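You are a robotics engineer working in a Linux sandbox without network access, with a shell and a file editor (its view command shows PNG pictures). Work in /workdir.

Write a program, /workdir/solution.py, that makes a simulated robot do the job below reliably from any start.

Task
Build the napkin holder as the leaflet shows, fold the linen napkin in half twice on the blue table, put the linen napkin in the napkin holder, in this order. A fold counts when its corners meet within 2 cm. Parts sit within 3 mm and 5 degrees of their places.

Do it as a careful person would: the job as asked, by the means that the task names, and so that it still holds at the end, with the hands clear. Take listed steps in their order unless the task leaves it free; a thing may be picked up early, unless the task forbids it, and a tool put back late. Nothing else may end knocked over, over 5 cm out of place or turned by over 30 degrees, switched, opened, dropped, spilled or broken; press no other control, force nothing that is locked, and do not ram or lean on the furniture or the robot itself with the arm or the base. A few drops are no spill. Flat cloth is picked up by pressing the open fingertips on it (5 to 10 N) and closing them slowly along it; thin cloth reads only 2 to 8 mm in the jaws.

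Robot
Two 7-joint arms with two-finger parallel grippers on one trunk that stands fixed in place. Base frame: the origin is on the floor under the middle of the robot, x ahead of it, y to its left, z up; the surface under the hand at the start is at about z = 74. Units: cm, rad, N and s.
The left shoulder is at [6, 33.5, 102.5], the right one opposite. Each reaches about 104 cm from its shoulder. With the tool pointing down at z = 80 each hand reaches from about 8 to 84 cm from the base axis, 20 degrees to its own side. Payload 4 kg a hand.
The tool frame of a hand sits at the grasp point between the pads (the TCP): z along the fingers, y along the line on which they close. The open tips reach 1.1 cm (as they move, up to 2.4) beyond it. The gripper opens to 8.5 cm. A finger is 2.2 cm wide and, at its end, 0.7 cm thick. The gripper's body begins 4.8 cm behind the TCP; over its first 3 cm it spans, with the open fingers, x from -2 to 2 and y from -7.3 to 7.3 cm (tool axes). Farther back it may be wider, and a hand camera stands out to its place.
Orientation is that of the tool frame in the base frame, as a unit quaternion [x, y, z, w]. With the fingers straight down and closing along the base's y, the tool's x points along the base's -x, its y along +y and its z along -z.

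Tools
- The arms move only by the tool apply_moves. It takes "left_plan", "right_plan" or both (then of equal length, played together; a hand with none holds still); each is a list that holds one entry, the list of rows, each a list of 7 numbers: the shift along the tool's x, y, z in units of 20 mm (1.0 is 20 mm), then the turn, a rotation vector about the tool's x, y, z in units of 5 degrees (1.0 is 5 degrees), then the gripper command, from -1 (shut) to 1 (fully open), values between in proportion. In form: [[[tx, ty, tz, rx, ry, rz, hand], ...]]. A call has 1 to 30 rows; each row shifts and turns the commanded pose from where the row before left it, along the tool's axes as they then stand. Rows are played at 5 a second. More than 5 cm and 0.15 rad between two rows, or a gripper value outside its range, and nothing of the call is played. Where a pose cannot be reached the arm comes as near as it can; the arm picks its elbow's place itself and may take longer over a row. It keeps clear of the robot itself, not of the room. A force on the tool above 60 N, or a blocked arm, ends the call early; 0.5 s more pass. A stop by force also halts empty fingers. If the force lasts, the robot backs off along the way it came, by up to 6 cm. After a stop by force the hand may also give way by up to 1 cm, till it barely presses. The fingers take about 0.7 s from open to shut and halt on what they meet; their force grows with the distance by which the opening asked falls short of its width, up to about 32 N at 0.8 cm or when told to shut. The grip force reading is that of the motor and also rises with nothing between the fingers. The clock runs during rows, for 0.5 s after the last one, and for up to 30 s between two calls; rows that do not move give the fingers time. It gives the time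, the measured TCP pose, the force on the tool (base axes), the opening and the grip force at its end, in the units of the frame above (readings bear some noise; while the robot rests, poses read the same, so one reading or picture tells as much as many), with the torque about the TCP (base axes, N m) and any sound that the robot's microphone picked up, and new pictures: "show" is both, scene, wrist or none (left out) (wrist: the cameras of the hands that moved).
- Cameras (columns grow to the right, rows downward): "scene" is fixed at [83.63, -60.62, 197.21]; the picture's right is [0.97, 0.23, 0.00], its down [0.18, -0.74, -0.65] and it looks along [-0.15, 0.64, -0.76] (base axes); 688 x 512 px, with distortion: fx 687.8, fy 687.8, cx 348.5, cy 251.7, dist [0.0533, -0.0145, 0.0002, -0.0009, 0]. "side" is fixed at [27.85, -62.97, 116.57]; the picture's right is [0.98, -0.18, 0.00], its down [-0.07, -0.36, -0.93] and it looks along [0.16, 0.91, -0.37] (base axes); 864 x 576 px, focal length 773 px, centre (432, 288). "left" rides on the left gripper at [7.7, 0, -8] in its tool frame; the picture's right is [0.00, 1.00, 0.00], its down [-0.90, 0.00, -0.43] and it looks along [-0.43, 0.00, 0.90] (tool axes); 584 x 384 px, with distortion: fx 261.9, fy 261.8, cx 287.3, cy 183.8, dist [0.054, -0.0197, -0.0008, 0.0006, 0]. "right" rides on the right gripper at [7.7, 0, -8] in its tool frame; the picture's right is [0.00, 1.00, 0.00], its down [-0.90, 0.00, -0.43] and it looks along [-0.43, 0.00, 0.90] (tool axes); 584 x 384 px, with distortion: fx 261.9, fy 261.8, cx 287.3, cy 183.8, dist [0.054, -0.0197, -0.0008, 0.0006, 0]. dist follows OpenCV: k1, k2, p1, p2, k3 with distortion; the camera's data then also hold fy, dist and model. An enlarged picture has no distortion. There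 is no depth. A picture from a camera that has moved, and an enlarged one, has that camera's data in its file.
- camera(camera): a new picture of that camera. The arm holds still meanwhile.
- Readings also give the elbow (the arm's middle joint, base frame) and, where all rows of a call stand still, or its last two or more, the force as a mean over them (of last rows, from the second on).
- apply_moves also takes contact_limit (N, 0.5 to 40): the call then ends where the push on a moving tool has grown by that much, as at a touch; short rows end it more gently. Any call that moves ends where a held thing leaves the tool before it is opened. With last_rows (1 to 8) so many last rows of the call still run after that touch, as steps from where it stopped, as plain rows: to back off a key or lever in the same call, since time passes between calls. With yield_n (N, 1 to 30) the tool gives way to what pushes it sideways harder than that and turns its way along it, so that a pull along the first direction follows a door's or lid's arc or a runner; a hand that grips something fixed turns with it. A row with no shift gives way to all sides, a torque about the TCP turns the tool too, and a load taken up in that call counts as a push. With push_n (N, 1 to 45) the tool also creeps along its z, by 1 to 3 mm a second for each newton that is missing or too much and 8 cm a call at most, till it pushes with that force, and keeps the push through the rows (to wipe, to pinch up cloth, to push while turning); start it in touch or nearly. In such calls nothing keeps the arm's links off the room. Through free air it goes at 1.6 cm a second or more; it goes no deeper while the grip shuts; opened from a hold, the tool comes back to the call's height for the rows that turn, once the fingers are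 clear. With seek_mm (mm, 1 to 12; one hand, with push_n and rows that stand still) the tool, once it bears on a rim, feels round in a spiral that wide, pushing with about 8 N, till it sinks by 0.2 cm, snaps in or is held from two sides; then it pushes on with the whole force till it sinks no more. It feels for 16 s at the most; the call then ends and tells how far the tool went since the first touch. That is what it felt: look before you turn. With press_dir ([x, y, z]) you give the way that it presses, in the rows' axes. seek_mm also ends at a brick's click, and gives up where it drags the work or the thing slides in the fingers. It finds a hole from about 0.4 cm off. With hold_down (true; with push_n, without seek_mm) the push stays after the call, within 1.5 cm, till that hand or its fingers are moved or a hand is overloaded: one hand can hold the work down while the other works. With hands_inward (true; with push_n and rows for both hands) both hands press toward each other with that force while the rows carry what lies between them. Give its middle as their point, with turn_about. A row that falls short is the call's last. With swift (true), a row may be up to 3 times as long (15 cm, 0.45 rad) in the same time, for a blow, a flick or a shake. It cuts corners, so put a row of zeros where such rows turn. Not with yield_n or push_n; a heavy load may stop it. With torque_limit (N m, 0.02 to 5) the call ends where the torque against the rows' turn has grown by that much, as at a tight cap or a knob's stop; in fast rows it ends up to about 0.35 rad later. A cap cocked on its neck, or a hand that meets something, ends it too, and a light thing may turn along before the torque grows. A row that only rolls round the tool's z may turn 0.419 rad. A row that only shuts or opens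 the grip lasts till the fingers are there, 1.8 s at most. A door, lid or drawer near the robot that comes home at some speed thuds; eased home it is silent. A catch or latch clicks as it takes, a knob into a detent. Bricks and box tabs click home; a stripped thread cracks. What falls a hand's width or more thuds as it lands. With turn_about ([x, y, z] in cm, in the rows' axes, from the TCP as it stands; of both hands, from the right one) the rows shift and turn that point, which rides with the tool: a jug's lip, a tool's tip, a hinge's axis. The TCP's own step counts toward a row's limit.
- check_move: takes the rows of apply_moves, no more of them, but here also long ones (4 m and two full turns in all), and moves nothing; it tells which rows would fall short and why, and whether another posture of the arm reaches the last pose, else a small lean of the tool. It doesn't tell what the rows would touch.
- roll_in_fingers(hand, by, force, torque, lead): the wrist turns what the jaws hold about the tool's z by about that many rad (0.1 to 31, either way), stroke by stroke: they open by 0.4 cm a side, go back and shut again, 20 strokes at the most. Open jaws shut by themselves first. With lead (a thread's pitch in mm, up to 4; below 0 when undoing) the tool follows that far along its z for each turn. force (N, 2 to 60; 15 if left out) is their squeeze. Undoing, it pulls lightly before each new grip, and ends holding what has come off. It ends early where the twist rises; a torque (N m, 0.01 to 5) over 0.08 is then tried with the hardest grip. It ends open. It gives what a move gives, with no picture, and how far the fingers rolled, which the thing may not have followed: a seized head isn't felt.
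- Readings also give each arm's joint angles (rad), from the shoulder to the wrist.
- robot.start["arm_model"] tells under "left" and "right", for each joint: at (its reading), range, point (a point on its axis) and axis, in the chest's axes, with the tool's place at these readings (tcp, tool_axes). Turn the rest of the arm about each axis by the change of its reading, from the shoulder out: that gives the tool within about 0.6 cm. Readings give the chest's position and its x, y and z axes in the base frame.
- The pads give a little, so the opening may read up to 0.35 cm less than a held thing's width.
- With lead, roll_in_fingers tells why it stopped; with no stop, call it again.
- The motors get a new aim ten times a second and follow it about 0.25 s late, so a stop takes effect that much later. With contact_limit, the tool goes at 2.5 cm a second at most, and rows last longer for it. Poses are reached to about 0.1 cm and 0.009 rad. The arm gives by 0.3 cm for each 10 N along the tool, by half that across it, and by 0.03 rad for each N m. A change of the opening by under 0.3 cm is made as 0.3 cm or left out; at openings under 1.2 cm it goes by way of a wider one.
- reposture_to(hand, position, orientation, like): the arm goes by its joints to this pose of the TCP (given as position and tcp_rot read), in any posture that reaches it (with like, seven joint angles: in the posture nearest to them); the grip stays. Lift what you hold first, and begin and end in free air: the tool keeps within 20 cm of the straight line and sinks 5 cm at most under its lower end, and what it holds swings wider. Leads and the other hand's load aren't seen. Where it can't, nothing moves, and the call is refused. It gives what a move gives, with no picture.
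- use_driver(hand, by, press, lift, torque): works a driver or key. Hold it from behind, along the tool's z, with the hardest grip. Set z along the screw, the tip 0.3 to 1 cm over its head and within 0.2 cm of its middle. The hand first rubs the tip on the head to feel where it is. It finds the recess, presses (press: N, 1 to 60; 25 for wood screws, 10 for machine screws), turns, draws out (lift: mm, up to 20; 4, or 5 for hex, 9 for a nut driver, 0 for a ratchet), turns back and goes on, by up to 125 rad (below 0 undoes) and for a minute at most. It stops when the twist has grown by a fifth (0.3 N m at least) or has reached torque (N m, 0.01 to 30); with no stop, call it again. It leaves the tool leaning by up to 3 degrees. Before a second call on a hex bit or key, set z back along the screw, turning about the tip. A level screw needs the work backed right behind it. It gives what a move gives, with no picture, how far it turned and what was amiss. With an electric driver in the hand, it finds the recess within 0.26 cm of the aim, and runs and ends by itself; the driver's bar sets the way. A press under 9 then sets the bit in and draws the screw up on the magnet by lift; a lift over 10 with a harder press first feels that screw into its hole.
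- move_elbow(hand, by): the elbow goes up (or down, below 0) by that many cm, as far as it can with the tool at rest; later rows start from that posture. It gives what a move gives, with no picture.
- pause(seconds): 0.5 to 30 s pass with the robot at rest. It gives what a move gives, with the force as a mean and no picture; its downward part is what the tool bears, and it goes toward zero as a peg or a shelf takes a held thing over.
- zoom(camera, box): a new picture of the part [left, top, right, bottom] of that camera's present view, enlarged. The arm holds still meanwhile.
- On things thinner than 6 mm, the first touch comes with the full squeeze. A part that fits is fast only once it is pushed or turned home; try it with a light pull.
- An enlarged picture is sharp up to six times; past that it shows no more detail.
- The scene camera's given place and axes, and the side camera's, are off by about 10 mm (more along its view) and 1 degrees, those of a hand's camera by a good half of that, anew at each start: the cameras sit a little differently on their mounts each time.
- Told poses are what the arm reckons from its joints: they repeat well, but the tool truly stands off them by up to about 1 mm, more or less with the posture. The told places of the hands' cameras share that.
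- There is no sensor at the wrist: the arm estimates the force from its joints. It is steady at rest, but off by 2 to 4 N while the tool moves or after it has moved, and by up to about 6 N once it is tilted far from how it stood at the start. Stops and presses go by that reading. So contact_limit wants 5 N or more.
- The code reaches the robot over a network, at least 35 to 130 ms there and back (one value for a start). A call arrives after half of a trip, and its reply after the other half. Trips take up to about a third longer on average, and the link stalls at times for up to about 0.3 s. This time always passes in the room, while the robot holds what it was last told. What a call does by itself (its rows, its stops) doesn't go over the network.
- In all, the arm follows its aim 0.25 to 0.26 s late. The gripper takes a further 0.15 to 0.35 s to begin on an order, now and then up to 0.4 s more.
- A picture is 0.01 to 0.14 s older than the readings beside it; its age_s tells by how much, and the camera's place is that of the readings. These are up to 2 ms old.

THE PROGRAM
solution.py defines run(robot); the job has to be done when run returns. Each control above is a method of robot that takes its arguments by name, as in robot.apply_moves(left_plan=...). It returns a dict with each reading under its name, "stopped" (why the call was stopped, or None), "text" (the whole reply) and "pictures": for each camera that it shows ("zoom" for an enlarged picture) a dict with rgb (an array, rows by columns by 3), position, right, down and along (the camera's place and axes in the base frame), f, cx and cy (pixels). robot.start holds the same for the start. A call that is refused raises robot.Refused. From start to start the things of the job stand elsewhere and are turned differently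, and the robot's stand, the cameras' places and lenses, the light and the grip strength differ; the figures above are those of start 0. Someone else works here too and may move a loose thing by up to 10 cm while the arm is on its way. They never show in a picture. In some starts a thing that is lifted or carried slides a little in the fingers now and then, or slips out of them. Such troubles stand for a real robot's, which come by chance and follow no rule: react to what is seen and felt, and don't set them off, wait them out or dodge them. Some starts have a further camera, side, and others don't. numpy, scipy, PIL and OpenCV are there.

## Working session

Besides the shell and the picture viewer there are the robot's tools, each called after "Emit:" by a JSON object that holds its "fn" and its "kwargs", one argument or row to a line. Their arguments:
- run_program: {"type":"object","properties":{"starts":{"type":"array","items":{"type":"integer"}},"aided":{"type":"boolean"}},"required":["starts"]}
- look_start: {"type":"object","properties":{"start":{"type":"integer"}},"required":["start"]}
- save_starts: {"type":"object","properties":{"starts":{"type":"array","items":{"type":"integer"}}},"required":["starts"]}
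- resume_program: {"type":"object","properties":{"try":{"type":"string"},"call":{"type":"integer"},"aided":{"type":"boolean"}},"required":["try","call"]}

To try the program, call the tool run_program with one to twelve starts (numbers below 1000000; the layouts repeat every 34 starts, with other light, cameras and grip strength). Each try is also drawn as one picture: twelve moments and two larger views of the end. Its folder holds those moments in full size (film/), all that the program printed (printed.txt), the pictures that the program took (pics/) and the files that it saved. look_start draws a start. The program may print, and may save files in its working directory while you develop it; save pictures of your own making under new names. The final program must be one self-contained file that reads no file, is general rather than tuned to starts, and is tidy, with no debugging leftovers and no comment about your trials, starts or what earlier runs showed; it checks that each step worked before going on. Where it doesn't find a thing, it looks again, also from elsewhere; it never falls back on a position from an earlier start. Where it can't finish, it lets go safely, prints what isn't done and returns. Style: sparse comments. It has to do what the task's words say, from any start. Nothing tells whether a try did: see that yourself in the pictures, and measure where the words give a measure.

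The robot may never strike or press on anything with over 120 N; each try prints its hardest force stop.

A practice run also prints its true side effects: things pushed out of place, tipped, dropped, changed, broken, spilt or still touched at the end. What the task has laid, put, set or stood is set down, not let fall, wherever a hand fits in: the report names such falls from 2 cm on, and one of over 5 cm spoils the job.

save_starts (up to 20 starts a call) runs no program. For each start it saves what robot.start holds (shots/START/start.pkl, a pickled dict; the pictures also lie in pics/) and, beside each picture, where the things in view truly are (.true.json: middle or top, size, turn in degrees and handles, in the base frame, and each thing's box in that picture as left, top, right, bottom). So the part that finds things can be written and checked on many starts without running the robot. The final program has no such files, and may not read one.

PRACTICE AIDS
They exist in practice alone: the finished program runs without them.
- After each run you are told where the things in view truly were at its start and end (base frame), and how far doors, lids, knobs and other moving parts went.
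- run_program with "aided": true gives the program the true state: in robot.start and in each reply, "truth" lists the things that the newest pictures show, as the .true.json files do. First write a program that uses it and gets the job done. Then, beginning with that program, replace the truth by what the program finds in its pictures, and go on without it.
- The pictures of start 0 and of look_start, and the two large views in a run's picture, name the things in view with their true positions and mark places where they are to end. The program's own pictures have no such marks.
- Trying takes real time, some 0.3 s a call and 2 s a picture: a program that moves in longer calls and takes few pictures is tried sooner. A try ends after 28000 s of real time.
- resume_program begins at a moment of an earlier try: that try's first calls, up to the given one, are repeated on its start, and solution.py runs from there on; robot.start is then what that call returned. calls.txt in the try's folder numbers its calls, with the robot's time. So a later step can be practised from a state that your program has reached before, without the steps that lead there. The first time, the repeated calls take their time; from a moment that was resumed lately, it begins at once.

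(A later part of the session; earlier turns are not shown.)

```bash
cd /workdir && sed -n 260,305p src/fold.py && cat src/cloth.py src/dbg.py
```

```text
        ends = [outline.farthest(-X - 0.8 * Y), outline.farthest(-X + 0.8 * Y)]
        right, left = outline.points[ends]
        if 15 < dist(right, left) < 44 and left[1] - right[1] > 12:
            poses = self.end_pinches(outline, ends)
            dbg('ends', self, right, left, outline.seen[ends], [(round(self.clearance(pose, 3.4), 1), round(-pose[1][2, 2], 2)) for pose in poses.values()])
            if apart(*poses.values()) > 1 and all(self.clearance(pose, 3.4) > 0.3 and -pose[1][2, 2] > 0.6 for pose in poses.values()):
                return ends
        return None

    def end_pinches(self, outline, ends):
        u, poses = unit(np.diff(outline.points[ends], axis=0)[0]), {}
        for arm, k in zip((self.right, self.left), ends):
            inward = unit(unit(outline.along(k, 3) - outline.points[k]) + unit(outline.along(k, -3) - outline.points[k]) + outline.inward(k))
            spot = outline.points[k] + inward * 1.8 - perp(u) * (self.inset() - 1.2)
            poses[arm] = pinch_pose(arm, at(spot, TABLE), QUARTER + np.clip(angle_of(u) - QUARTER, -0.5, 0.5) - math.pi, 3.4)
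        return poses

    def draw_again(self, outline, ends):
        self.pinch(self.end_pinches(outline, ends), 3.4)
        self.test_grip(self.hands)
        start, angle = self.take_up_line()
        self.carry([self.hold(start + X * 2, angle, 12)] + self.across(self.track, ((10, 34),)))
        self.tauten()
        self.draw(self.track)
        self.let_go(self.hands)

    def middles(self, outline, ends):
        """The middles of the side hems, if all lies flat but for the far hem, which a draw leaves turned over."""
        hems = [outline.along(k, sense * np.arange(0, 22, Outline.STEP)) for k, sense in zip(ends, (1, -1))]
        right, left = [hem[np.argmin(np.abs(np.linalg.norm(hem - hem[0], axis=1) - SIDE / 2 + 0.1))] for hem in hems]
        straight = min(outline.straight(k, sense, 0.7)[0] for k, sense in zip(ends, (1, -1)))
        skew = dist(hems[0][0], left) - dist(hems[1][0], right)
        widths = np.array([dist(right, left), dist(*outline.points[ends])])
        dbg('middles', self, round(straight, 1), round(skew, 2), widths, round(outline.area / SIDE ** 2, 3), right, left)
        if straight > 25 and abs(skew) < 1.6 and np.abs(widths - SIDE + 0.2).max() < 0.8 and abs(angle_of(left - right) - QUARTER) < 0.25:
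            return right, left
        return None

    def release(self, ahead, steps):
        """Opens the fingers while they move on, so that the tuft falls forward."""
        self.rig.play({a: [(*within(a, a.p + at(ahead * d, 0), a.R), w) for d, w in steps] for a in self.hands})
        self.rig.move({a: [within(a, a.p + at(ahead * 0.8, z), a.R) for z in (3, 12)] for a in self.hands}, step=2)

    def fold_once(self, right, left):
        u = unit(left - right)
        yaw = angle_of(u) - math.pi


SIDE, BESIDE_EDGE, PATIENCE = 35.5, 2.9, 2600
X, Y = np.eye(2)


def tip_of(arm):
    return arm.p + arm.R[:, 2] * tip_reach(arm.opening)


def tip_pose(arm, tip, yaw, lean=(0.0, 0.0), way=None):
    """The pose with the shut fingertips at tip, leaning as given and then this way as far as the reach requires."""
    tip = np.asarray(tip, float)
    way = heading(arm.bearing(tip)) if way is None else way
    for a in np.arange(0, 1.3, 0.02):
        R = down(yaw, np.asarray(lean) + way * a)
        p = tip - R[:, 2] * tip_reach(0)
        if arm.stretch(p, R) < -1 and arm.bend(p, R) < 1.9:
            break
    return p, R


def within(arm, p, R):
    """The pose, drawn back towards the shoulder as far as the reach requires."""
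    return p - at(heading(arm.plane(p, R)), 0) * 1.1 * max(arm.stretch(p, R) + 0.7, 0), R


def raised(arm, z):
    return within(arm, at(arm.p, max(arm.p[2], z)), arm.R)


def apart(one, other):
    """Roughly the gap between two hands in these poses."""
    balls = np.array([(0, 0, 0, 2.5), (0, 4, -6, 3.3), (0, -4, -6, 3.3), (7.7, 0, -9, 4), (0, 0, -14, 5.5), (0, 0, -22, 6), (0, 0, -31, 6.5), (0, 0, -40, 6.5)])
    a, b = (p + balls[:, :3] @ R.T for p, R in (one, other))
    return (np.linalg.norm(a[:, None] - b, axis=2) - balls[:, 3] - balls[:, 3:]).min()


def pinch_pose(arm, spot, yaw, width, least=0.0):
    """Open fingertips on the spot; the hand leans about the line on which they close, so that both touch."""
    outward = heading(yaw) @ heading(arm.bearing(spot))
    way = heading(yaw) * np.sign(outward) if abs(outward) > 0.4 or least else heading(arm.bearing(spot))
    R = tip_pose(arm, spot, yaw, way * least, way)[1]
    low_edge = at(R[:2, 0] * np.clip(-R[2, 0] * 8, -1, 1), -1.1 * abs(R[2, 0]) - (width / 2 + 0.5) * abs(R[2, 1]))
    return spot - low_edge - R[:, 2] * tip_reach(width), R


def jaw_pose(point, R, width, finger=1):
    """The pose with the pad of the lower (1) or the upper (-1) fingertip at this point."""
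    return point + R[:, 1] * np.sign(R[2, 1]) * finger * width / 2 - R[:, 2] * tip_reach(width), R


def overhead(arm, centre, height, yaw=-QUARTER):
    """The pose from which the hand's camera has this point of the table in the middle of its free field."""
    for a in np.arange(0, 0.8, 0.02):
        R = down(yaw, heading(arm.bearing(centre)) * a)
        ray = R @ [-0.25, 0, 0.99]
        p = at(centre, TABLE) + ray * height / ray[2] - R @ [7.7, 0, -8]
        if arm.stretch(p, R) < -1:
            break
    return p, R


def yellow(view):
    """From -1 to 1: the napkin against the blue top."""
    warm = (view.warm - np.interp(view.light, (480, 700), (0.14, 0.03))) / 0.05
    return np.clip(np.minimum(warm, (view.tint - 10) / 5), -1, 1).astype(np.float32)


def lemon(view):
    """From -1 to 1: the napkin against wood, which is redder."""
    hue = view.colour ** 2 @ [-1, 3, -2] / (view.light + 12)
    return np.clip((hue - np.interp(view.light, (600, 720), (0.28, 0.14))) / 0.05, -1, 1).astype(np.float32)


class Outline:
    """The napkin's outline on a level plane, anticlockwise in steps of STEP."""
    STEP = 0.2

    def __init__(self, grid, mask, known):
        contours, _ = cv2.findContours(mask.astype(np.uint8), cv2.RETR_EXTERNAL, cv2.CHAIN_APPROX_NONE)
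        line = max(contours, key=cv2.contourArea)[:, 0, ::-1] * grid.cell + grid.lo
        line = ndimage.gaussian_filter1d(line, 1.0, axis=0, mode="wrap")
        area = cv2.contourArea(line.astype(np.float32), True)
        line = np.vstack([line, line[:1]])[::1 if area > 0 else -1]
        run = np.r_[0, np.cumsum(np.linalg.norm(np.diff(line, axis=0), axis=1))]
        self.points = np.stack([np.interp(np.arange(0, run[-1], self.STEP), run, c) for c in line.T], 1)
        self.area, self.centre = abs(area), grid.xy[mask].mean(0)
        self.seen = grid.value(grid.grown(~known, 0.45), self.points, 1) < 0.5

    def along(self, k, by):
        return self.points[(k + np.round(np.asarray(by) / self.STEP).astype(int)) % len(self.points)]

    def inward(self, k):
        return perp(unit(self.along(k, 1.2) - self.along(k, -1.2)))

    def straight(self, k, sense, slack=0.35):
        """How far the outline runs straight from point k, and in which direction."""
        for length in np.arange(2.0, 40, 0.4):
            line = self.along(k, sense * np.arange(0.8, length + 0.5, self.STEP))
            way = unit(line[-1] - line[0])
            if np.abs((line - line[0]) @ perp(way)).max() > slack or not self.seen[(k + sense * int(length / self.STEP)) % len(self.seen)]:
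                break
        return length, unit(self.along(k, sense * min(length, 8)) - self.along(k, sense * 0.8))

    def corners(self):
        """Convex corners as (score, index); a square one that stands out between straight hems scores most."""
        ahead, behind = (np.roll(self.points, -s * 12, 0) - self.points for s in (1, -1))
        bend = wrap(np.arctan2(*ahead.T[::-1]) - np.arctan2(*-behind.T[::-1]))
        found = []
        for k in np.flatnonzero((bend == ndimage.maximum_filter1d(bend, 21, mode="wrap")) & (bend > 0.7) & self.seen):
            (a, one), (b, other) = self.straight(k, 1), self.straight(k, -1)
            found.append((min(a, b, 7) + 0.3 * min(max(a, b), 12) - 6 * abs(one @ other) + 0.4 * dist(self.points[k], self.centre), k))
        return sorted(found, reverse=True)

    def farthest(self, way):
        return int(np.argmax(self.points @ way))

    def hem(self, through, way, half=2.0):
        """Where the outline crosses the line through a point, going this way."""
        d = self.points - through
        along = (d @ way)[(np.abs(d @ perp(way)) < half) & (d @ way > 0)]
        if not len(along):
            raise Mishap("the napkin does not lie where it should")
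        return through + way * np.median(along[along > along.max() - 2.5])

    def frame(self, way):
        """The middle, the axis nearest to this way and the two extents of the enclosing rectangle."""
        centre, _, degrees = cv2.minAreaRect(self.points.astype(np.float32))
        axis = spun(way, wrap(math.radians(degrees) - angle_of(way), QUARTER))
        return np.array(centre), axis, np.ptp(self.points @ axis), np.ptp(self.points @ perp(axis))

import pickle, traceback
ORDER = []
T0 = time.time()
NAP = False
LOG = open('log.txt', 'w')
VIEWS = []
np.set_printoptions(precision=2, suppress=True, linewidth=200)
def log(*a):
    print(*a, file=LOG, flush=True)
def truth(rig, name):
    return [t for t in rig.last.get('truth', []) if t['name'] == name and 'centre' in t]
def nap(rig):
    t = truth(rig, 'linen napkin')
    return t[0] if t else None
def st(rig, tag, arms='L'):
    o = f"[{rig.last['t']:.0f}s c{rig.calls} v{len(VIEWS)-1}] {tag}"
    for a in (rig.left, rig.right):
        if a.name[0].upper() in arms:
            o += f" {a.name[0].upper()} p={a.p} F={a.force} w={a.opening} gf={a.read('grip_force')}"
    n = nap(rig)
    if n and NAP: o += f" nap={n['own_corners']} open={n['lies_open']} top={n['top_z']}"
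    log(o)
Rig.calls = 0
_call = Rig.call
def call(self, name, **kw):
    r = _call(self, name, **kw); self.calls += 1
    if 'short' in r['text'] or 'reach' in r['text']: log('   TEXT', ' | '.join(l for l in r['text'].split('\n') if 'short' in l or 'reach' in l)[:300], self.left.q, self.right.q, self.left.p, self.right.p, [x.name+':'+str(x.lineno) for x in traceback.extract_stack()[-6:-2]])
    if r.get('stopped') and ('force on the tool changed' not in r['stopped'] or 'contact_limit' not in kw): log('   STOP', r['stopped'][:200])
    if 'seek_mm' in kw: log('   SEEK', r['text'][:260].replace('\n', ' '))
    return r
Rig.call = call
_look = Arm.look
def look(self):
    v = _look(self); pic = dict(self.rig.last['pictures'][self.name]); pic['rgb'] = None
    VIEWS.append(dict(arm=self.name, pic=pic, opening=self.opening, p=self.p, R=self.R, fix=self.fix, cast=self.cast, truth=self.rig.last.get('truth'), call=self.rig.calls))
    cv2.imwrite(f'v{len(VIEWS)-1:03d}.png', v.rgb[..., ::-1])
    pickle.dump(VIEWS, open('views.pkl', 'wb'))
    return v
Arm.look = look
def err(rig, box):
    name, per = {21.2: ('side slat', 180), 2.0: ('corner post', 90), 27.8: ('napkin holder', 90)}[box.size[0]]
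    T = truth(rig, name)
    if not T: return f'at {box.centre}'
    t = min(T, key=lambda t: dist(t['centre'], box.centre))
    return f"err {box.centre - t['centre']} {wrap(math.degrees(box.yaw) - t['yaw'], per):.0f} tilt {t['tilt']}/{math.degrees(math.acos(min(1,abs(box.axes[2,2])))):.1f}"
def dbg(tag, self, *a):
    if tag == 'strays':
        for t, b, sh, sc, r in a[0][:3]: log(f'   stray {t:.2f} {sh:.2f} {sc:.2f}', b.centre, b.axes[2])
        return
    rig = self.rig
    if tag == 'cal': st(rig, f'cal {a[0]:.2f} {a[1][:, :3].ravel()} {err(rig, self.base)}', '')
    elif tag == 'parts':
        st(rig, 'parts ' + ' '.join(f'{b.size[0]}{b.centre}' for b in self.loose), '')
        T = {tuple(t['centre']): t for w in VIEWS[-9:] for t in w['truth'] or [] if t['name'] in ('side slat', 'corner post') and 'centre' in t}
        for t in T.values():
            if all(dist(t['centre'], b.centre) > 0.5 for b in self.loose + self.seated()): log('   TRUE', t['name'], t['centre'], t['yaw'], t['tilt'])
        VIEWS[-1]['state'] = dict(base=self.base.__dict__, known=[b.__dict__ for b in self.loose + self.seated()], filled=list(self.filled)); pickle.dump(VIEWS, open('views.pkl', 'wb'))
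    elif tag in ('base', 'part'): st(rig, f'{tag} {a[1]:.2f} {err(rig, a[0])}', '')
    elif tag == 'grasp':
        h = self.held_box(); VIEWS[-1]['held'] = (self.held.size, self.held.centre, self.held.axes)
        st(rig, f'{tag} {a[1]:.2f} {err(rig, a[0])} moved {a[0].centre - h.centre} {np.degrees(rotvec(h.axes.T @ a[0].axes))}', '')
    elif tag == 'hover': st(rig, f'hover {self.held_box().centre - a[0].centre} lean {np.linalg.norm(split(self.arm.R)[1]):.2f}')
    elif tag == 'seek': st(rig, f'seek {self.held_box().centre - a[0].centre}')
    elif tag == 'press': st(rig, f'press {a[1]:.2f}')
    elif tag == 'lifted': st(rig, tag)
    elif tag == 'seen':
        o = a[0]; M, n, l, w = o.frame(X); VIEWS[-1]['outline'] = o.points; pickle.dump(VIEWS, open('views.pkl', 'wb'))
        st(rig, f'seen area {o.area / SIDE ** 2:.3f} M {M} a {angle_of(n):.2f} size {l:.2f} {w:.2f} hidden {np.sum(~o.seen)} {K(rig)}', '')
    elif tag == 'pinched': st(rig, 'pinched ' + ' '.join(f'{arm.name[0]} {tip_of(arm)} lean {np.linalg.norm(split(R)[1]):.2f} F {arm.force[2]} w {arm.opening}' for arm, (p, R) in a[0].items()), '')
    elif tag in ('hung', 'in', 'end', 'got', 'combed'):
        if rig.last.get('truth') is not None: rig.left.look(); rig.right.look() if tag not in ('hung', 'combed') else 0
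        st(rig, f'{tag} w {rig.left.opening} {rig.right.opening} {K(rig)}' + (f' tip {tip_of(rig.right)}' if tag == 'got' else ''), '')
    elif tag == 'took':
        if rig.last.get('truth') is not None: rig.left.look()
        n = nap(rig); k = np.array(n['own_corners'])[ORDER] if n and ORDER else None
        st(rig, f"took w {rig.left.opening} {rig.right.opening} tips {tip_of(rig.left)} {tip_of(rig.right)} K {str(k.tolist()).replace(' ','') if k is not None else ''} top {n and n['top_z']}", '')
    elif tag == 'flat':
        n = nap(rig)
        if n:
            k = np.array(n['own_corners'])[:, :2]; ORDER[:] = [int(np.argmax(k @ w)) for w in ((-1, -1), (1, -1), (1, 1), (-1, 1))]
    elif tag == 'mishap': ORDER[:] = []; st(rig, f'mishap {a[0]} w {rig.left.opening} {rig.right.opening}', '')
    elif tag == 'stowed':
        o = a[0]; st(rig, 'stowed ' + (f"area {o.area / SIDE ** 2:.3f} size {o.frame(X)[2]:.2f} {o.frame(X)[3]:.2f} off {o.frame(X)[0] - self.base.centre[:2]} out {np.abs((o.points - self.base.centre[:2]) @ self.base.axes[:2, :2]).max():.1f}" if o else 'none') + f' {K(rig)}', '')
    elif tag == 'lowest': st(rig, f'lowest {a[0]} {a[1]:.2f} {K(rig)}', '')
    else: st(rig, tag + ' ' + ' '.join(map(str, a)), '')
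def K(rig):
    n = nap(rig)
    if not n: return ''
    k = np.array(n['own_corners']); d = sorted(dist(k[i], k[j]) for i in range(4) for j in range(i))
    if ORDER:
        k = k[ORDER]
        if d[-1] > 20: return f"F1 near {(k[0] - k[1]).round(1)} far {(k[3] - k[2]).round(1)} z {k[:, 2]}"
        c = (k - k.mean(0)).round(1)
        return f"F2 max {d[-1]:.1f} x {c[:, 0]} y {c[:, 1]} z {k[:, 2]} top {n['top_z']}"
    return f"K {str(k.tolist()).replace(' ','')} pairs {d[0]:.1f} {d[1]:.1f} max {d[-1]:.1f} top {n['top_z']}"
_legs = Arm.legs
def legs(self, goals, level=False):
    out = _legs(self, goals, level)
    if self.opening < 1.1 and self.opening > 0.05 and max(abs(l.change) for l in out) > 3.3: log('   LONG ROLL', self.name, [round(l.change, 1) for l in out], [x.name+':'+str(x.lineno) for x in traceback.extract_stack()[-6:-2]])
    return out
Arm.legs = legs
```

```bash
cd /workdir && cat src/vision.py src/parts.py src/stray.py
```

```text
TABLE = 74.0
BASE, SLAT, POST = np.array([27.8, 27.8, 1.8]), np.array([21.2, 1.2, 3.6]), np.array([2.0, 2.0, 4.8])
BASE_TOP, SOCKET, CHAMFER, LEAFLET, RIM = TABLE + 1.8, 12.2, 0.1, 42.5, 0.65


class View:
    """One picture with its camera; fix is the camera's mounting error (shift, turn) in its own axes."""

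    def __init__(self, pic, fix, opening, cast=0.0):
        self.rgb = np.asarray(pic["rgb"])
        self.told = np.array(pic["position"], float), Rot.from_matrix(np.array([pic[k] for k in ("right", "down", "along")], float).T).as_matrix()
        self.K = np.array([[pic["f"], 0, pic["cx"] - 0.5], [0, pic.get("fy", pic["f"]), pic["cy"] - 0.5], [0, 0, 1]])
        self.lens = np.array(pic.get("dist", np.zeros(5)), float)
        self.mount(fix)
        img = cv2.GaussianBlur(self.rgb.astype(np.float32), (0, 0), 0.7)
        r, g, b = cv2.split(img)
        self.light = r + g + b
        self.shade = np.sqrt(self.light)
        self.tint = r - b
        self.warm = (r - b) / (r + b + 12) - np.interp(self.light, (420, 660), (cast, 0)).astype(np.float32)
        self.colour = np.sqrt(img)
        # Sun bleaches the blue top to white, so bright pixels must be truly warm to count as a thing.
        self.thing = np.clip((self.warm - np.interp(self.light, (420, 660), (-0.08, 0.015))) / np.interp(self.light, (420, 700), (0.06, 0.02)), -1, 1).astype(np.float32)
        self.free = np.ones(r.shape, np.float32)
        self.hide_hand(opening)

    def colour_cast(self):
        """How much warmer than in plain light the blue top looks."""
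        warm, seen = Grid((36, 0), (62, 70), 0.5).seen(self, self.warm, TABLE)
        return float(np.clip(np.percentile(warm[seen], 22) + 0.27, 0, 0.15)) if seen.any() else 0.0

    def mount(self, fix):
        self.pos = self.told[0] + self.told[1] @ fix[:3]
        self.axes = self.told[1] @ Rot.from_rotvec(fix[3:]).as_matrix()

    def pixels(self, X):
        z = np.maximum(X[..., 2], 1e-3)
        x, y = np.clip(X[..., 0] / z, -1.5, 1.5), np.clip(X[..., 1] / z, -1.5, 1.5)
        k1, k2, p1, p2, k3 = self.lens
        s = x * x + y * y
        radial = 1 + s * (k1 + s * (k2 + s * k3))
        u = x * radial + 2 * p1 * x * y + p2 * (s + 2 * x * x)
        v = y * radial + p1 * (s + 2 * y * y) + 2 * p2 * x * y
        return np.stack([u * self.K[0, 0] + self.K[0, 2], v * self.K[1, 1] + self.K[1, 2]], -1)

    def project(self, P):
        return self.pixels((np.asarray(P, float) - self.pos) @ self.axes)

    def rays(self, uv):
        n = cv2.undistortPoints(np.asarray(uv, float).reshape(-1, 1, 2), self.K, self.lens).reshape(-1, 2)
        return np.c_[n, np.ones(len(n))] @ self.axes.T

    def ground(self, uv, z):
        d = self.rays(uv)
        return self.pos + d * ((z - self.pos[2]) / np.minimum(d[:, 2], -1e-3))[:, None]

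    def hide_hand(self, opening):
        """Masks the fingers and their links, which the hand's own camera always sees."""
        to_camera = np.array([[0, 1, 0], [-0.903, 0, -0.43], [-0.43, 0, 0.903]])
        y, tip = opening / 2, tip_reach(opening)
        for side in (1, -1):
            for box in ([(1.3, y - 0.25, tip + 0.3), (1.3, y + 1.0, tip + 0.3), (1.4, y - 0.3, tip - 4), (1.4, y + 1.5, tip - 4)],
                        [(1.7, y - 0.1, tip - 3.4), (1.7, y + 2.0, tip - 3.2), (2.2, y + 3.6, tip - 4.6), (2.2, 8.0, -7.0), (2.2, 0.3, -7.5)]):
                pts = np.array([(s * a, side * b, c) for a, b, c in box for s in (1, -1)])
                uv = self.project(self.told[0] + (pts - [7.7, 0, -8]) @ to_camera.T @ self.told[1].T)
                cv2.fillConvexPoly(self.free, cv2.convexHull(uv.astype(np.int32)), 0)
        self.free = cv2.erode(self.free, np.ones((13, 13), np.uint8))

    def covers(self, box, uv, margin=3):
        hull = cv2.convexHull(self.project(box.corners()).astype(np.float32))
        return np.array([cv2.pointPolygonTest(hull, (float(u), float(v)), True) > -margin for u, v in uv])

    def sample(self, image, uv, outside=0.0):
        uv = np.asarray(uv, np.float32)
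        grid = uv if uv.ndim == 3 else uv.reshape(-1, 1, 2)
        out = cv2.remap(image, grid[..., 0], grid[..., 1], cv2.INTER_LINEAR, borderValue=outside)
        return out.reshape(uv.shape[:-1] + image.shape[2:])


class Grid:
    """A level map of the table: rows run along x, columns along y."""

    def __init__(self, lo, hi, cell):
        self.lo, self.cell = np.array(lo, float), cell
        self.xy = np.stack(np.meshgrid(np.arange(lo[0], hi[0], cell), np.arange(lo[1], hi[1], cell), indexing="ij"), -1)

    def seen(self, view, image, z):
        """The image laid on the plane z, and where the view covers it."""
        uv = view.project(np.dstack([self.xy, np.full(self.xy.shape[:2], z)]))
        return view.sample(image, uv), view.sample(view.free, uv) > 0.99

    def index(self, xy):
        return (np.asarray(xy, float)[..., :2] - self.lo) / self.cell

    def value(self, image, xy, outside=0.0):
        ij = np.moveaxis(self.index(xy), -1, 0)
        return ndimage.map_coordinates(image.astype(np.float32), ij.reshape(2, -1), order=1, cval=outside).reshape(ij.shape[1:])

    def fill(self, polygon, grow=0.0):
        mask = np.zeros(self.xy.shape[:2], np.uint8)
        cv2.fillPoly(mask, [np.round(self.index(polygon)[:, ::-1] * 16).astype(np.int32)], 1, shift=4)
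        return self.grown(mask > 0, grow) if grow else mask > 0

    def depth(self, mask):
        return cv2.distanceTransform(mask.astype(np.uint8), cv2.DIST_L2, 5) * self.cell

    def grown(self, mask, by):
        return self.depth(~mask) <= by if by > 0 else self.depth(mask) > -by


class Box:
    def __init__(self, size, centre, axes):
        self.size, self.centre, self.axes = size, np.asarray(centre, float), axes

    yaw = property(lambda self: angle_of(self.axes[:, 0]))
    up = property(lambda self: int(np.argmax(np.abs(self.axes[2]))))

    def points(self, local):
        return self.centre + np.asarray(local, float) @ self.axes.T

    def shifted(self, x):
        """The box after a level move (x, y, yaw)."""
        return Box(self.size, self.centre + at(x, 0), turn(UP, x[2]) @ self.axes)

    def moved(self, x):
        return Box(self.size, self.centre + x[:3], Rot.from_rotvec(x[3:]).as_matrix() @ self.axes)

    def resting(self, floor):
        """The box laid level on its lowest face, at this height."""
        v = self.axes[:, self.up] * np.sign(self.axes[2, self.up])
        return Box(self.size, at(self.centre, floor + self.size[self.up] / 2), turn(np.cross(v, UP), math.acos(min(v[2], 1))) @ self.axes)

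    def upright(self):
        return Box(self.size, self.centre, turn(UP, self.yaw))

    def spine(self):
        return self.points(np.linspace(-0.5, 0.5, 15)[:, None] * self.size * (self.size == self.size.max()))

    def corners(self):
        return self.points(np.array(list(np.ndindex(2, 2, 2))) * self.size - self.size / 2)

    def footprint(self):
        return cv2.convexHull(self.corners()[:, :2].astype(np.float32))[:, 0]

    def gap(self, P):
        outside = np.abs((np.asarray(P, float) - self.centre) @ self.axes) - self.size / 2
        return np.linalg.norm(np.maximum(outside, 0), axis=-1) + np.minimum(outside.max(-1), 0)

    def outline(self, view, inner=False):
        """Points on the outline, or on all edges, as the view sees them, with the edge's direction and the way inward."""
        eye, half, e, out = (view.pos - self.centre) @ self.axes, self.size / 2, np.eye(3), []
        for k, i, j in ((0, 1, 2), (1, 2, 0), (2, 0, 1)):
            for a, b in ((1, 1), (1, -1), (-1, 1), (-1, -1)):
                if 0 < int(a * eye[i] > half[i]) + int(b * eye[j] > half[j]) < 2 + inner:
                    edge = a * half[i] * e[i] + b * half[j] * e[j]
                    out += [(edge + t * e[k], e[k], -edge) for t in np.linspace(0.25 - half[k], half[k] - 0.25, 5 + int(half[k]))]
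        return np.array(out)


HOLES = [(a * SOCKET, b * SOCKET) for a in (1, -1) for b in (1, -1)]
GROOVES = [(0, SOCKET), (0, -SOCKET), (-SOCKET, 0)]


def top_marks(sockets):
    """Points on the rims of the base and of these sockets, in the base's frame, whose +x is the open side."""
    out = []
    for c in [(0, 0)] + sockets:
        size = (2.02, 2.02) if all(c) else (21.23, 1.25) if c[1] else (1.25, 21.23) if c[0] else BASE[:2]
        for n in np.array([(1, 0), (-1, 0), (0, 1), (0, -1)]):
            across, along = np.abs(n) @ size, np.abs(perp(n)) @ size
            out += [(at(c + n * across / 2 + perp(n) * t, BASE[2] / 2 - CHAMFER), at(perp(n), 0), at(n if any(c) else -n, 0))
                    for t in np.linspace(0.35 - along / 2, along / 2 - 0.35, 5 + int(along / 2))]
    return np.array(out)


class Edges:
    """For marks on a box, the nearest places in a picture where the image rises in the marks' direction."""

    def __init__(self, view, box, marks, image, span, least, hidden_by=()):
        P, along, inward = box.points(marks[:, 0]), marks[:, 1] @ box.axes.T, marks[:, 2] @ box.axes.T
        uv = view.project(P)
        t = view.project(P + 0.05 * along) - uv
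        n = np.stack([-t[:, 1], t[:, 0]], 1) / (np.linalg.norm(t, axis=1, keepdims=True) + 1e-9)
        n *= np.sign(np.sum(n * (view.project(P + 0.05 * inward) - uv), 1))[:, None]
        s = np.arange(-span - 1, span + 1.01, 0.5)
        line = uv[:, None] + s[None, :, None] * n[:, None]
        profile = view.sample(image, line)
        rise = profile[:, 4:] - profile[:, :-4]
        if rise.ndim == 3:
            rise = np.linalg.norm(rise, axis=2)
        k = np.clip(np.argmax(rise * (1 - 0.3 * (s[2:-2] / span) ** 2), 1), 1, rise.shape[1] - 2)
        a, b, c = (rise[np.arange(len(k)), k + d] for d in (-1, 0, 1))
        offset = s[2:-2][k] + 0.25 * np.clip((a - c) / np.minimum(a - 2 * b + c, -1e-6), -2, 2)
        visible = view.sample(view.free, line[:, [0, -1]]).min(1) > 0.99
        for other in hidden_by:
            visible &= ~view.covers(other, uv)
        ok = visible & (b > least)
        self.view, self.count = view, int(visible.sum())
        self.local, self.uv, self.n = marks[ok, 0], (uv + offset[:, None] * n)[ok], n[ok]

    def errors(self, box):
        return np.sum((self.view.project(box.points(self.local)) - self.uv) * self.n, 1)


def fit(model, prior, find, spans):
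    """Fits model(x), a box, to the edges that find(box, span) gives; returns it and the share of edges that agree."""
    x = np.zeros(len(prior))
    for span in spans:
        edges = find(model(x), span)

        def errors(x):
            box = model(x)
            return np.concatenate([e.errors(box) for e in edges] + [x / prior])
        x = optimize.least_squares(errors, x, loss="cauchy", f_scale=max(span / 4, 0.6), x_scale=prior, max_nfev=12).x
    agree = np.sum(np.abs(errors(x)[:-len(x)]) < 1.5)
    return model(x), agree / max(sum(e.count for e in edges), 12)


def outline_edges(views, box, span, hidden_by=()):
    return [Edges(v, box, box.outline(v), v.tint, span, 5, hidden_by) for v in views]


def base_edges(views, base, span, sockets, hidden_by=()):
    if span > 5:
        return outline_edges(views, base, span, hidden_by)
    return [Edges(v, base, top_marks(sockets), v.shade, span, 1.2, hidden_by) for v in views]


def match(grid, image, length, width, margin, angles):
    """For each cell, how well a rectangle there covers the image and leaves its margin free, and at which angle."""
    n = math.ceil((math.hypot(length, width) / 2 + margin + 0.5) / grid.cell)
    xy = np.stack(np.mgrid[-n:n + 1, -n:n + 1], -1) * grid.cell
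    scores = []
    for a in angles:
        out = np.maximum(np.abs(xy @ heading(a)) - length / 2, np.abs(xy @ perp(heading(a))) - width / 2)
        inside, ring = np.clip(-out / grid.cell, 0, 1), (out > 0.4) & (out < 0.4 + margin)
        scores.append(cv2.filter2D(image, -1, inside / inside.sum() - 0.6 * ring / ring.sum(), borderType=cv2.BORDER_CONSTANT))
    return np.max(scores, 0), np.asarray(angles)[np.argmax(scores, 0)]


def spot_base(views):
    """The base as a wooden square with blue around it, or None."""
    grid = Grid((15, -30), (95, 70), 0.4)
    layers = [grid.seen(v, np.clip((v.warm - 0.1) / 0.15, -1, 1), BASE_TOP) for v in views]
    wood = sum(m * ok for m, ok in layers) / np.maximum(sum(ok for _, ok in layers), 1).astype(np.float32)
    score, angle = match(grid, wood, BASE[0], BASE[1], 1.5, np.radians(np.arange(0, 90, 3)))
    k = np.unravel_index(np.argmax(score), score.shape)
    return Box(BASE, at(grid.xy[k], TABLE + BASE[2] / 2), turn(UP, angle[k])) if score[k] > 0.8 else None


def face_open_side(views, base):
    """Turns the base's frame so that +x is the side without a groove."""
    def contrast(box):
        t = np.linspace(-9, 9, 19)
        groove, board = (box.points(np.c_[np.full(19, x), t, np.full(19, 0.8)]) for x in (SOCKET, SOCKET - 2))
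        seen = [v.sample(v.free, v.project(groove)) > 0.99 for v in views]
        steps = np.concatenate([(v.sample(v.shade, v.project(board)) - v.sample(v.shade, v.project(groove)))[ok] for v, ok in zip(views, seen)])
        return np.median(np.abs(steps)) if len(steps) else np.inf
    return min((base.shifted((0, 0, k * math.pi / 2)) for k in range(4)), key=contrast)


def calibrate(groups, base):
    """Fits the base together with the mounting error of each group's camera."""
    prior = np.array([3, 3, 0.3] + [0.7, 0.7, 0.7, 0.02, 0.02, 0.02] * len(groups))
    views = sum(groups, [])

    def model(x, start):
        for k, group in enumerate(groups):
            for v in group:
                v.mount(fixes[k] + x[3 + 6 * k:9 + 6 * k])
        model.x = x
        return start.shifted(x)
    fixes = np.zeros((len(groups), 6))
    base, _ = fit(lambda x: model(x, base), prior, lambda b, span: outline_edges(views, b, span), (18, 10, 6))
    fixes = fixes + model.x[3:].reshape(-1, 6)
    base = face_open_side(views, base)
    base, share = fit(lambda x: model(x, base), prior, lambda b, span: base_edges(views, b, span, HOLES + GROOVES), (4, 2, 2))
    return base, fixes + model.x[3:].reshape(-1, 6), share


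def occupied(grid, views, heights):
    """From -1 to 1: whether something other than the blue top fills these heights over each cell in every view."""
    layers = [grid.seen(v, v.thing, TABLE + z) for v in views for z in heights]
    lowest = np.sort([np.where(ok, m, 1) for m, ok in layers], 0)[:len(heights)].mean(0)
    return np.where(sum(ok for _, ok in layers) > len(heights), lowest, -1).astype(np.float32)


def settle(views, box, spans=(6, 3, 2), hidden_by=()):
    return fit(box.shifted, np.array([1.5, 1.5, 0.5]), lambda b, span: outline_edges(views, b, span, hidden_by), spans)


def spot_parts(grid, views, allowed, size, axes):
    """Boxes of this size and attitude that rest on the table, the best seen first."""
    extent, found = np.abs(axes) @ size, []
    filled = occupied(grid, views, np.linspace(0.3, extent[2] - 0.4, 3))
    score, angle = match(grid, filled, extent[0], extent[1], 0.8, np.arange(0, math.pi, 0.1 if extent[0] < 10 else 0.04))
    score[~allowed] = 0
    for _ in range(14):
        k = np.unravel_index(np.argmax(score), score.shape)
        if score[k] < 0.8:
            break
        box = Box(size, at(grid.xy[k], TABLE + extent[2] / 2), turn(UP, angle[k]) @ axes)
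        box, share = settle(views, box)
        if share > 0.55 and share + score[k] > 1.8:
            found.append((share + score[k], box))
        score[grid.fill(box.footprint(), 1.2 + extent[1] / 2)] = 0
    return [box for _, box in sorted(found, key=lambda f: -f[0])]


class Room:
    """The table top, and the leaflet that leans back at its far side."""

    def __init__(self, views):
        self.grid = grid = Grid((14, -22), (96, 112), 0.3)
        votes = sum(np.where(m < -0.5, 1.01, -1) * ok for m, ok in (grid.seen(v, v.thing, TABLE) for v in views))
        blue = largest(grid.grown(grid.grown(votes > 0, -0.7), 0.7))
        front = grid.xy[np.argmax(blue, 0), 0, 0][blue.any(0)]
        self.near = float(front[np.abs(front - np.percentile(front, 30)) < 0.5].mean()) - RIM
        self.right = float(np.percentile(grid.xy[0, np.argmax(blue, 1), 1][blue.any(1)], 20))
        self.foot, self.back = self.find_leaflet(views, blue)
        level = np.dstack([grid.xy, np.full(blue.shape, TABLE)])
        self.top = np.all((grid.xy > (self.near + 0.5, self.right)) & (grid.xy < (self.near + 64, 100)), -1) & (self.leaflet_gap(level) > 0.3)

    def find_leaflet(self, views, blue):
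        """The middle of the leaflet's foot, a bright edge of known length, and the way that it leans."""
        grid = self.grid
        layers = [grid.seen(v, v.colour[..., 0].copy(), TABLE) for v in views]
        red = np.ma.median(np.ma.array([m for m, _ in layers], mask=[~ok for _, ok in layers]), 0)
        paper = np.clip((red - np.ma.median(red[blue])) / 6, 0, 1).filled(0.3).astype(np.float32)
        xy = np.stack(np.mgrid[-50:51, -90:91], -1) * grid.cell
        angles, scores = np.arange(-0.4, 0.4, 0.02), []
        for a in angles:
            deep, wide = xy @ heading(a), np.abs(xy @ perp(heading(a))) - LEAFLET / 2
            zones = [(0, 1.5, wide < 0, 1), (0, 7, wide < 0, 1), (-1.5, 0, wide < 0, -1), (0, 2, (wide > 0) & (wide < 3), -0.4)]
            masks = [((deep > lo) & (deep < hi) & side, weight) for lo, hi, side, weight in zones]
            scores.append(cv2.filter2D(paper, -1, sum(m * w / m.sum() for m, w in masks)))
        likely = (np.abs(grid.xy[..., 0] - self.near - 44) < 14) & (np.abs(grid.xy[..., 1] - 45) < 25)
        k, i, j = np.unravel_index(np.argmax(np.array(scores) - 9 * ~likely), (len(angles), *blue.shape))
        return grid.xy[i, j], heading(angles[k])

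    def leaflet_gap(self, P):
        d = np.asarray(P, float) - at(self.foot, TABLE)
        return np.max([d @ at(-0.81 * self.back, 0.59), np.abs(d[..., :2] @ perp(self.back)) - LEAFLET / 2, d[..., 2] - 27], 0)


def largest(mask):
    blobs, n = ndimage.label(mask)
    return blobs == 1 + np.argmax(np.bincount(blobs.ravel())[1:]) if n else mask


def contrast(view, size, wood):
    """From -1 to 1: slats are paler than their ground; posts are darker than the base, and neither blue nor yellow."""
    level = view.rgb[..., 1:].mean(2).astype(np.uint8)
    ground = cv2.medianBlur(level, 81) + 8.0
    if size is SLAT:
        return np.clip(np.log((level + 8.0) / ground) / 0.25, -1, 1).astype(np.float32)
    dark = (0.75 - level / np.maximum(ground, wood)) / 0.1
    return np.clip(np.min([dark, view.thing, (0.64 - view.warm) / 0.08, (view.light - 35) / 20], 0), -0.3, 1).astype(np.float32)


def spot_stray(room, views, size, base, known, shoulder):
    """The score and the place of the likeliest part other than the known ones, in any attitude on the table or the base."""
    grid, found = room.grid, []
    wood = np.median([v.sample(v.rgb[..., 1:].mean(2), v.project(base.centre)) for v in views if v.sample(v.free, v.project(base.centre))])
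    images = [contrast(v, size, wood) for v in views]
    for v, image in zip(views, images):
        for box in known:
            cv2.fillConvexPoly(image, cv2.convexHull(v.project(box.corners()).astype(np.int32)), 0)

    def edges(box, span):
        return [Edges(v, box, box.outline(v, True), v.colour, span, 0.7, known) for v in views]
    allowed = room.top & (room.leaflet_gap(np.dstack([grid.xy, np.full(room.top.shape, TABLE)])) > 1.5) | grid.fill(base.footprint(), 1)
    allowed &= (np.linalg.norm(grid.xy - shoulder[:2], axis=2) < 75) & (grid.xy[..., 0] < room.foot[0] + 3)
    floors = (TABLE, BASE_TOP, BASE_TOP + 1.4, BASE_TOP + 2.8) if size is SLAT else (TABLE, BASE_TOP)
    for floor, axes in itertools.product(floors, (np.eye(3), turn((1, 0, 0) if size is SLAT else (0, 1, 0), QUARTER))):
        extent = np.abs(axes) @ size
        layers = [grid.seen(v, image, floor + extent[2]) for v, image in zip(views, images)]
        top = sum(m * ok for m, ok in layers) / np.maximum(sum(ok for _, ok in layers), 2).astype(np.float32)
        score, angle = match(grid, top, extent[0], extent[1], 0.8, np.arange(0, math.pi, 0.1 if extent[0] < 10 else 0.04))
        score[~allowed] = 0
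        for _ in range(2 if size is SLAT else 4):
            k = np.unravel_index(np.argmax(score), score.shape)
            if score[k] < 0.25:
                break
            rough = Box(size, at(grid.xy[k], floor + extent[2] / 2), turn(UP, angle[k]) @ axes)
            box, share = fit(rough.moved, np.array([1, 1, 0.4, 0.15, 0.15, 0.3]), edges, (6, 4, 3, 2, 2))
            if all(np.median(o.gap(box.spine())) > 0.2 for o in known):
                found.append((share + 0.3 * min(score[k], 0.8) - 0.15 * max(0, TABLE - box.corners()[:, 2].min()), box, share, score[k], rough))
            score[grid.fill(rough.footprint(), 1.5)] = 0
    found.sort(key=lambda f: -f[0])
    dbg('strays', None, found)
    return found[0][:2] if found else (0, None)
```

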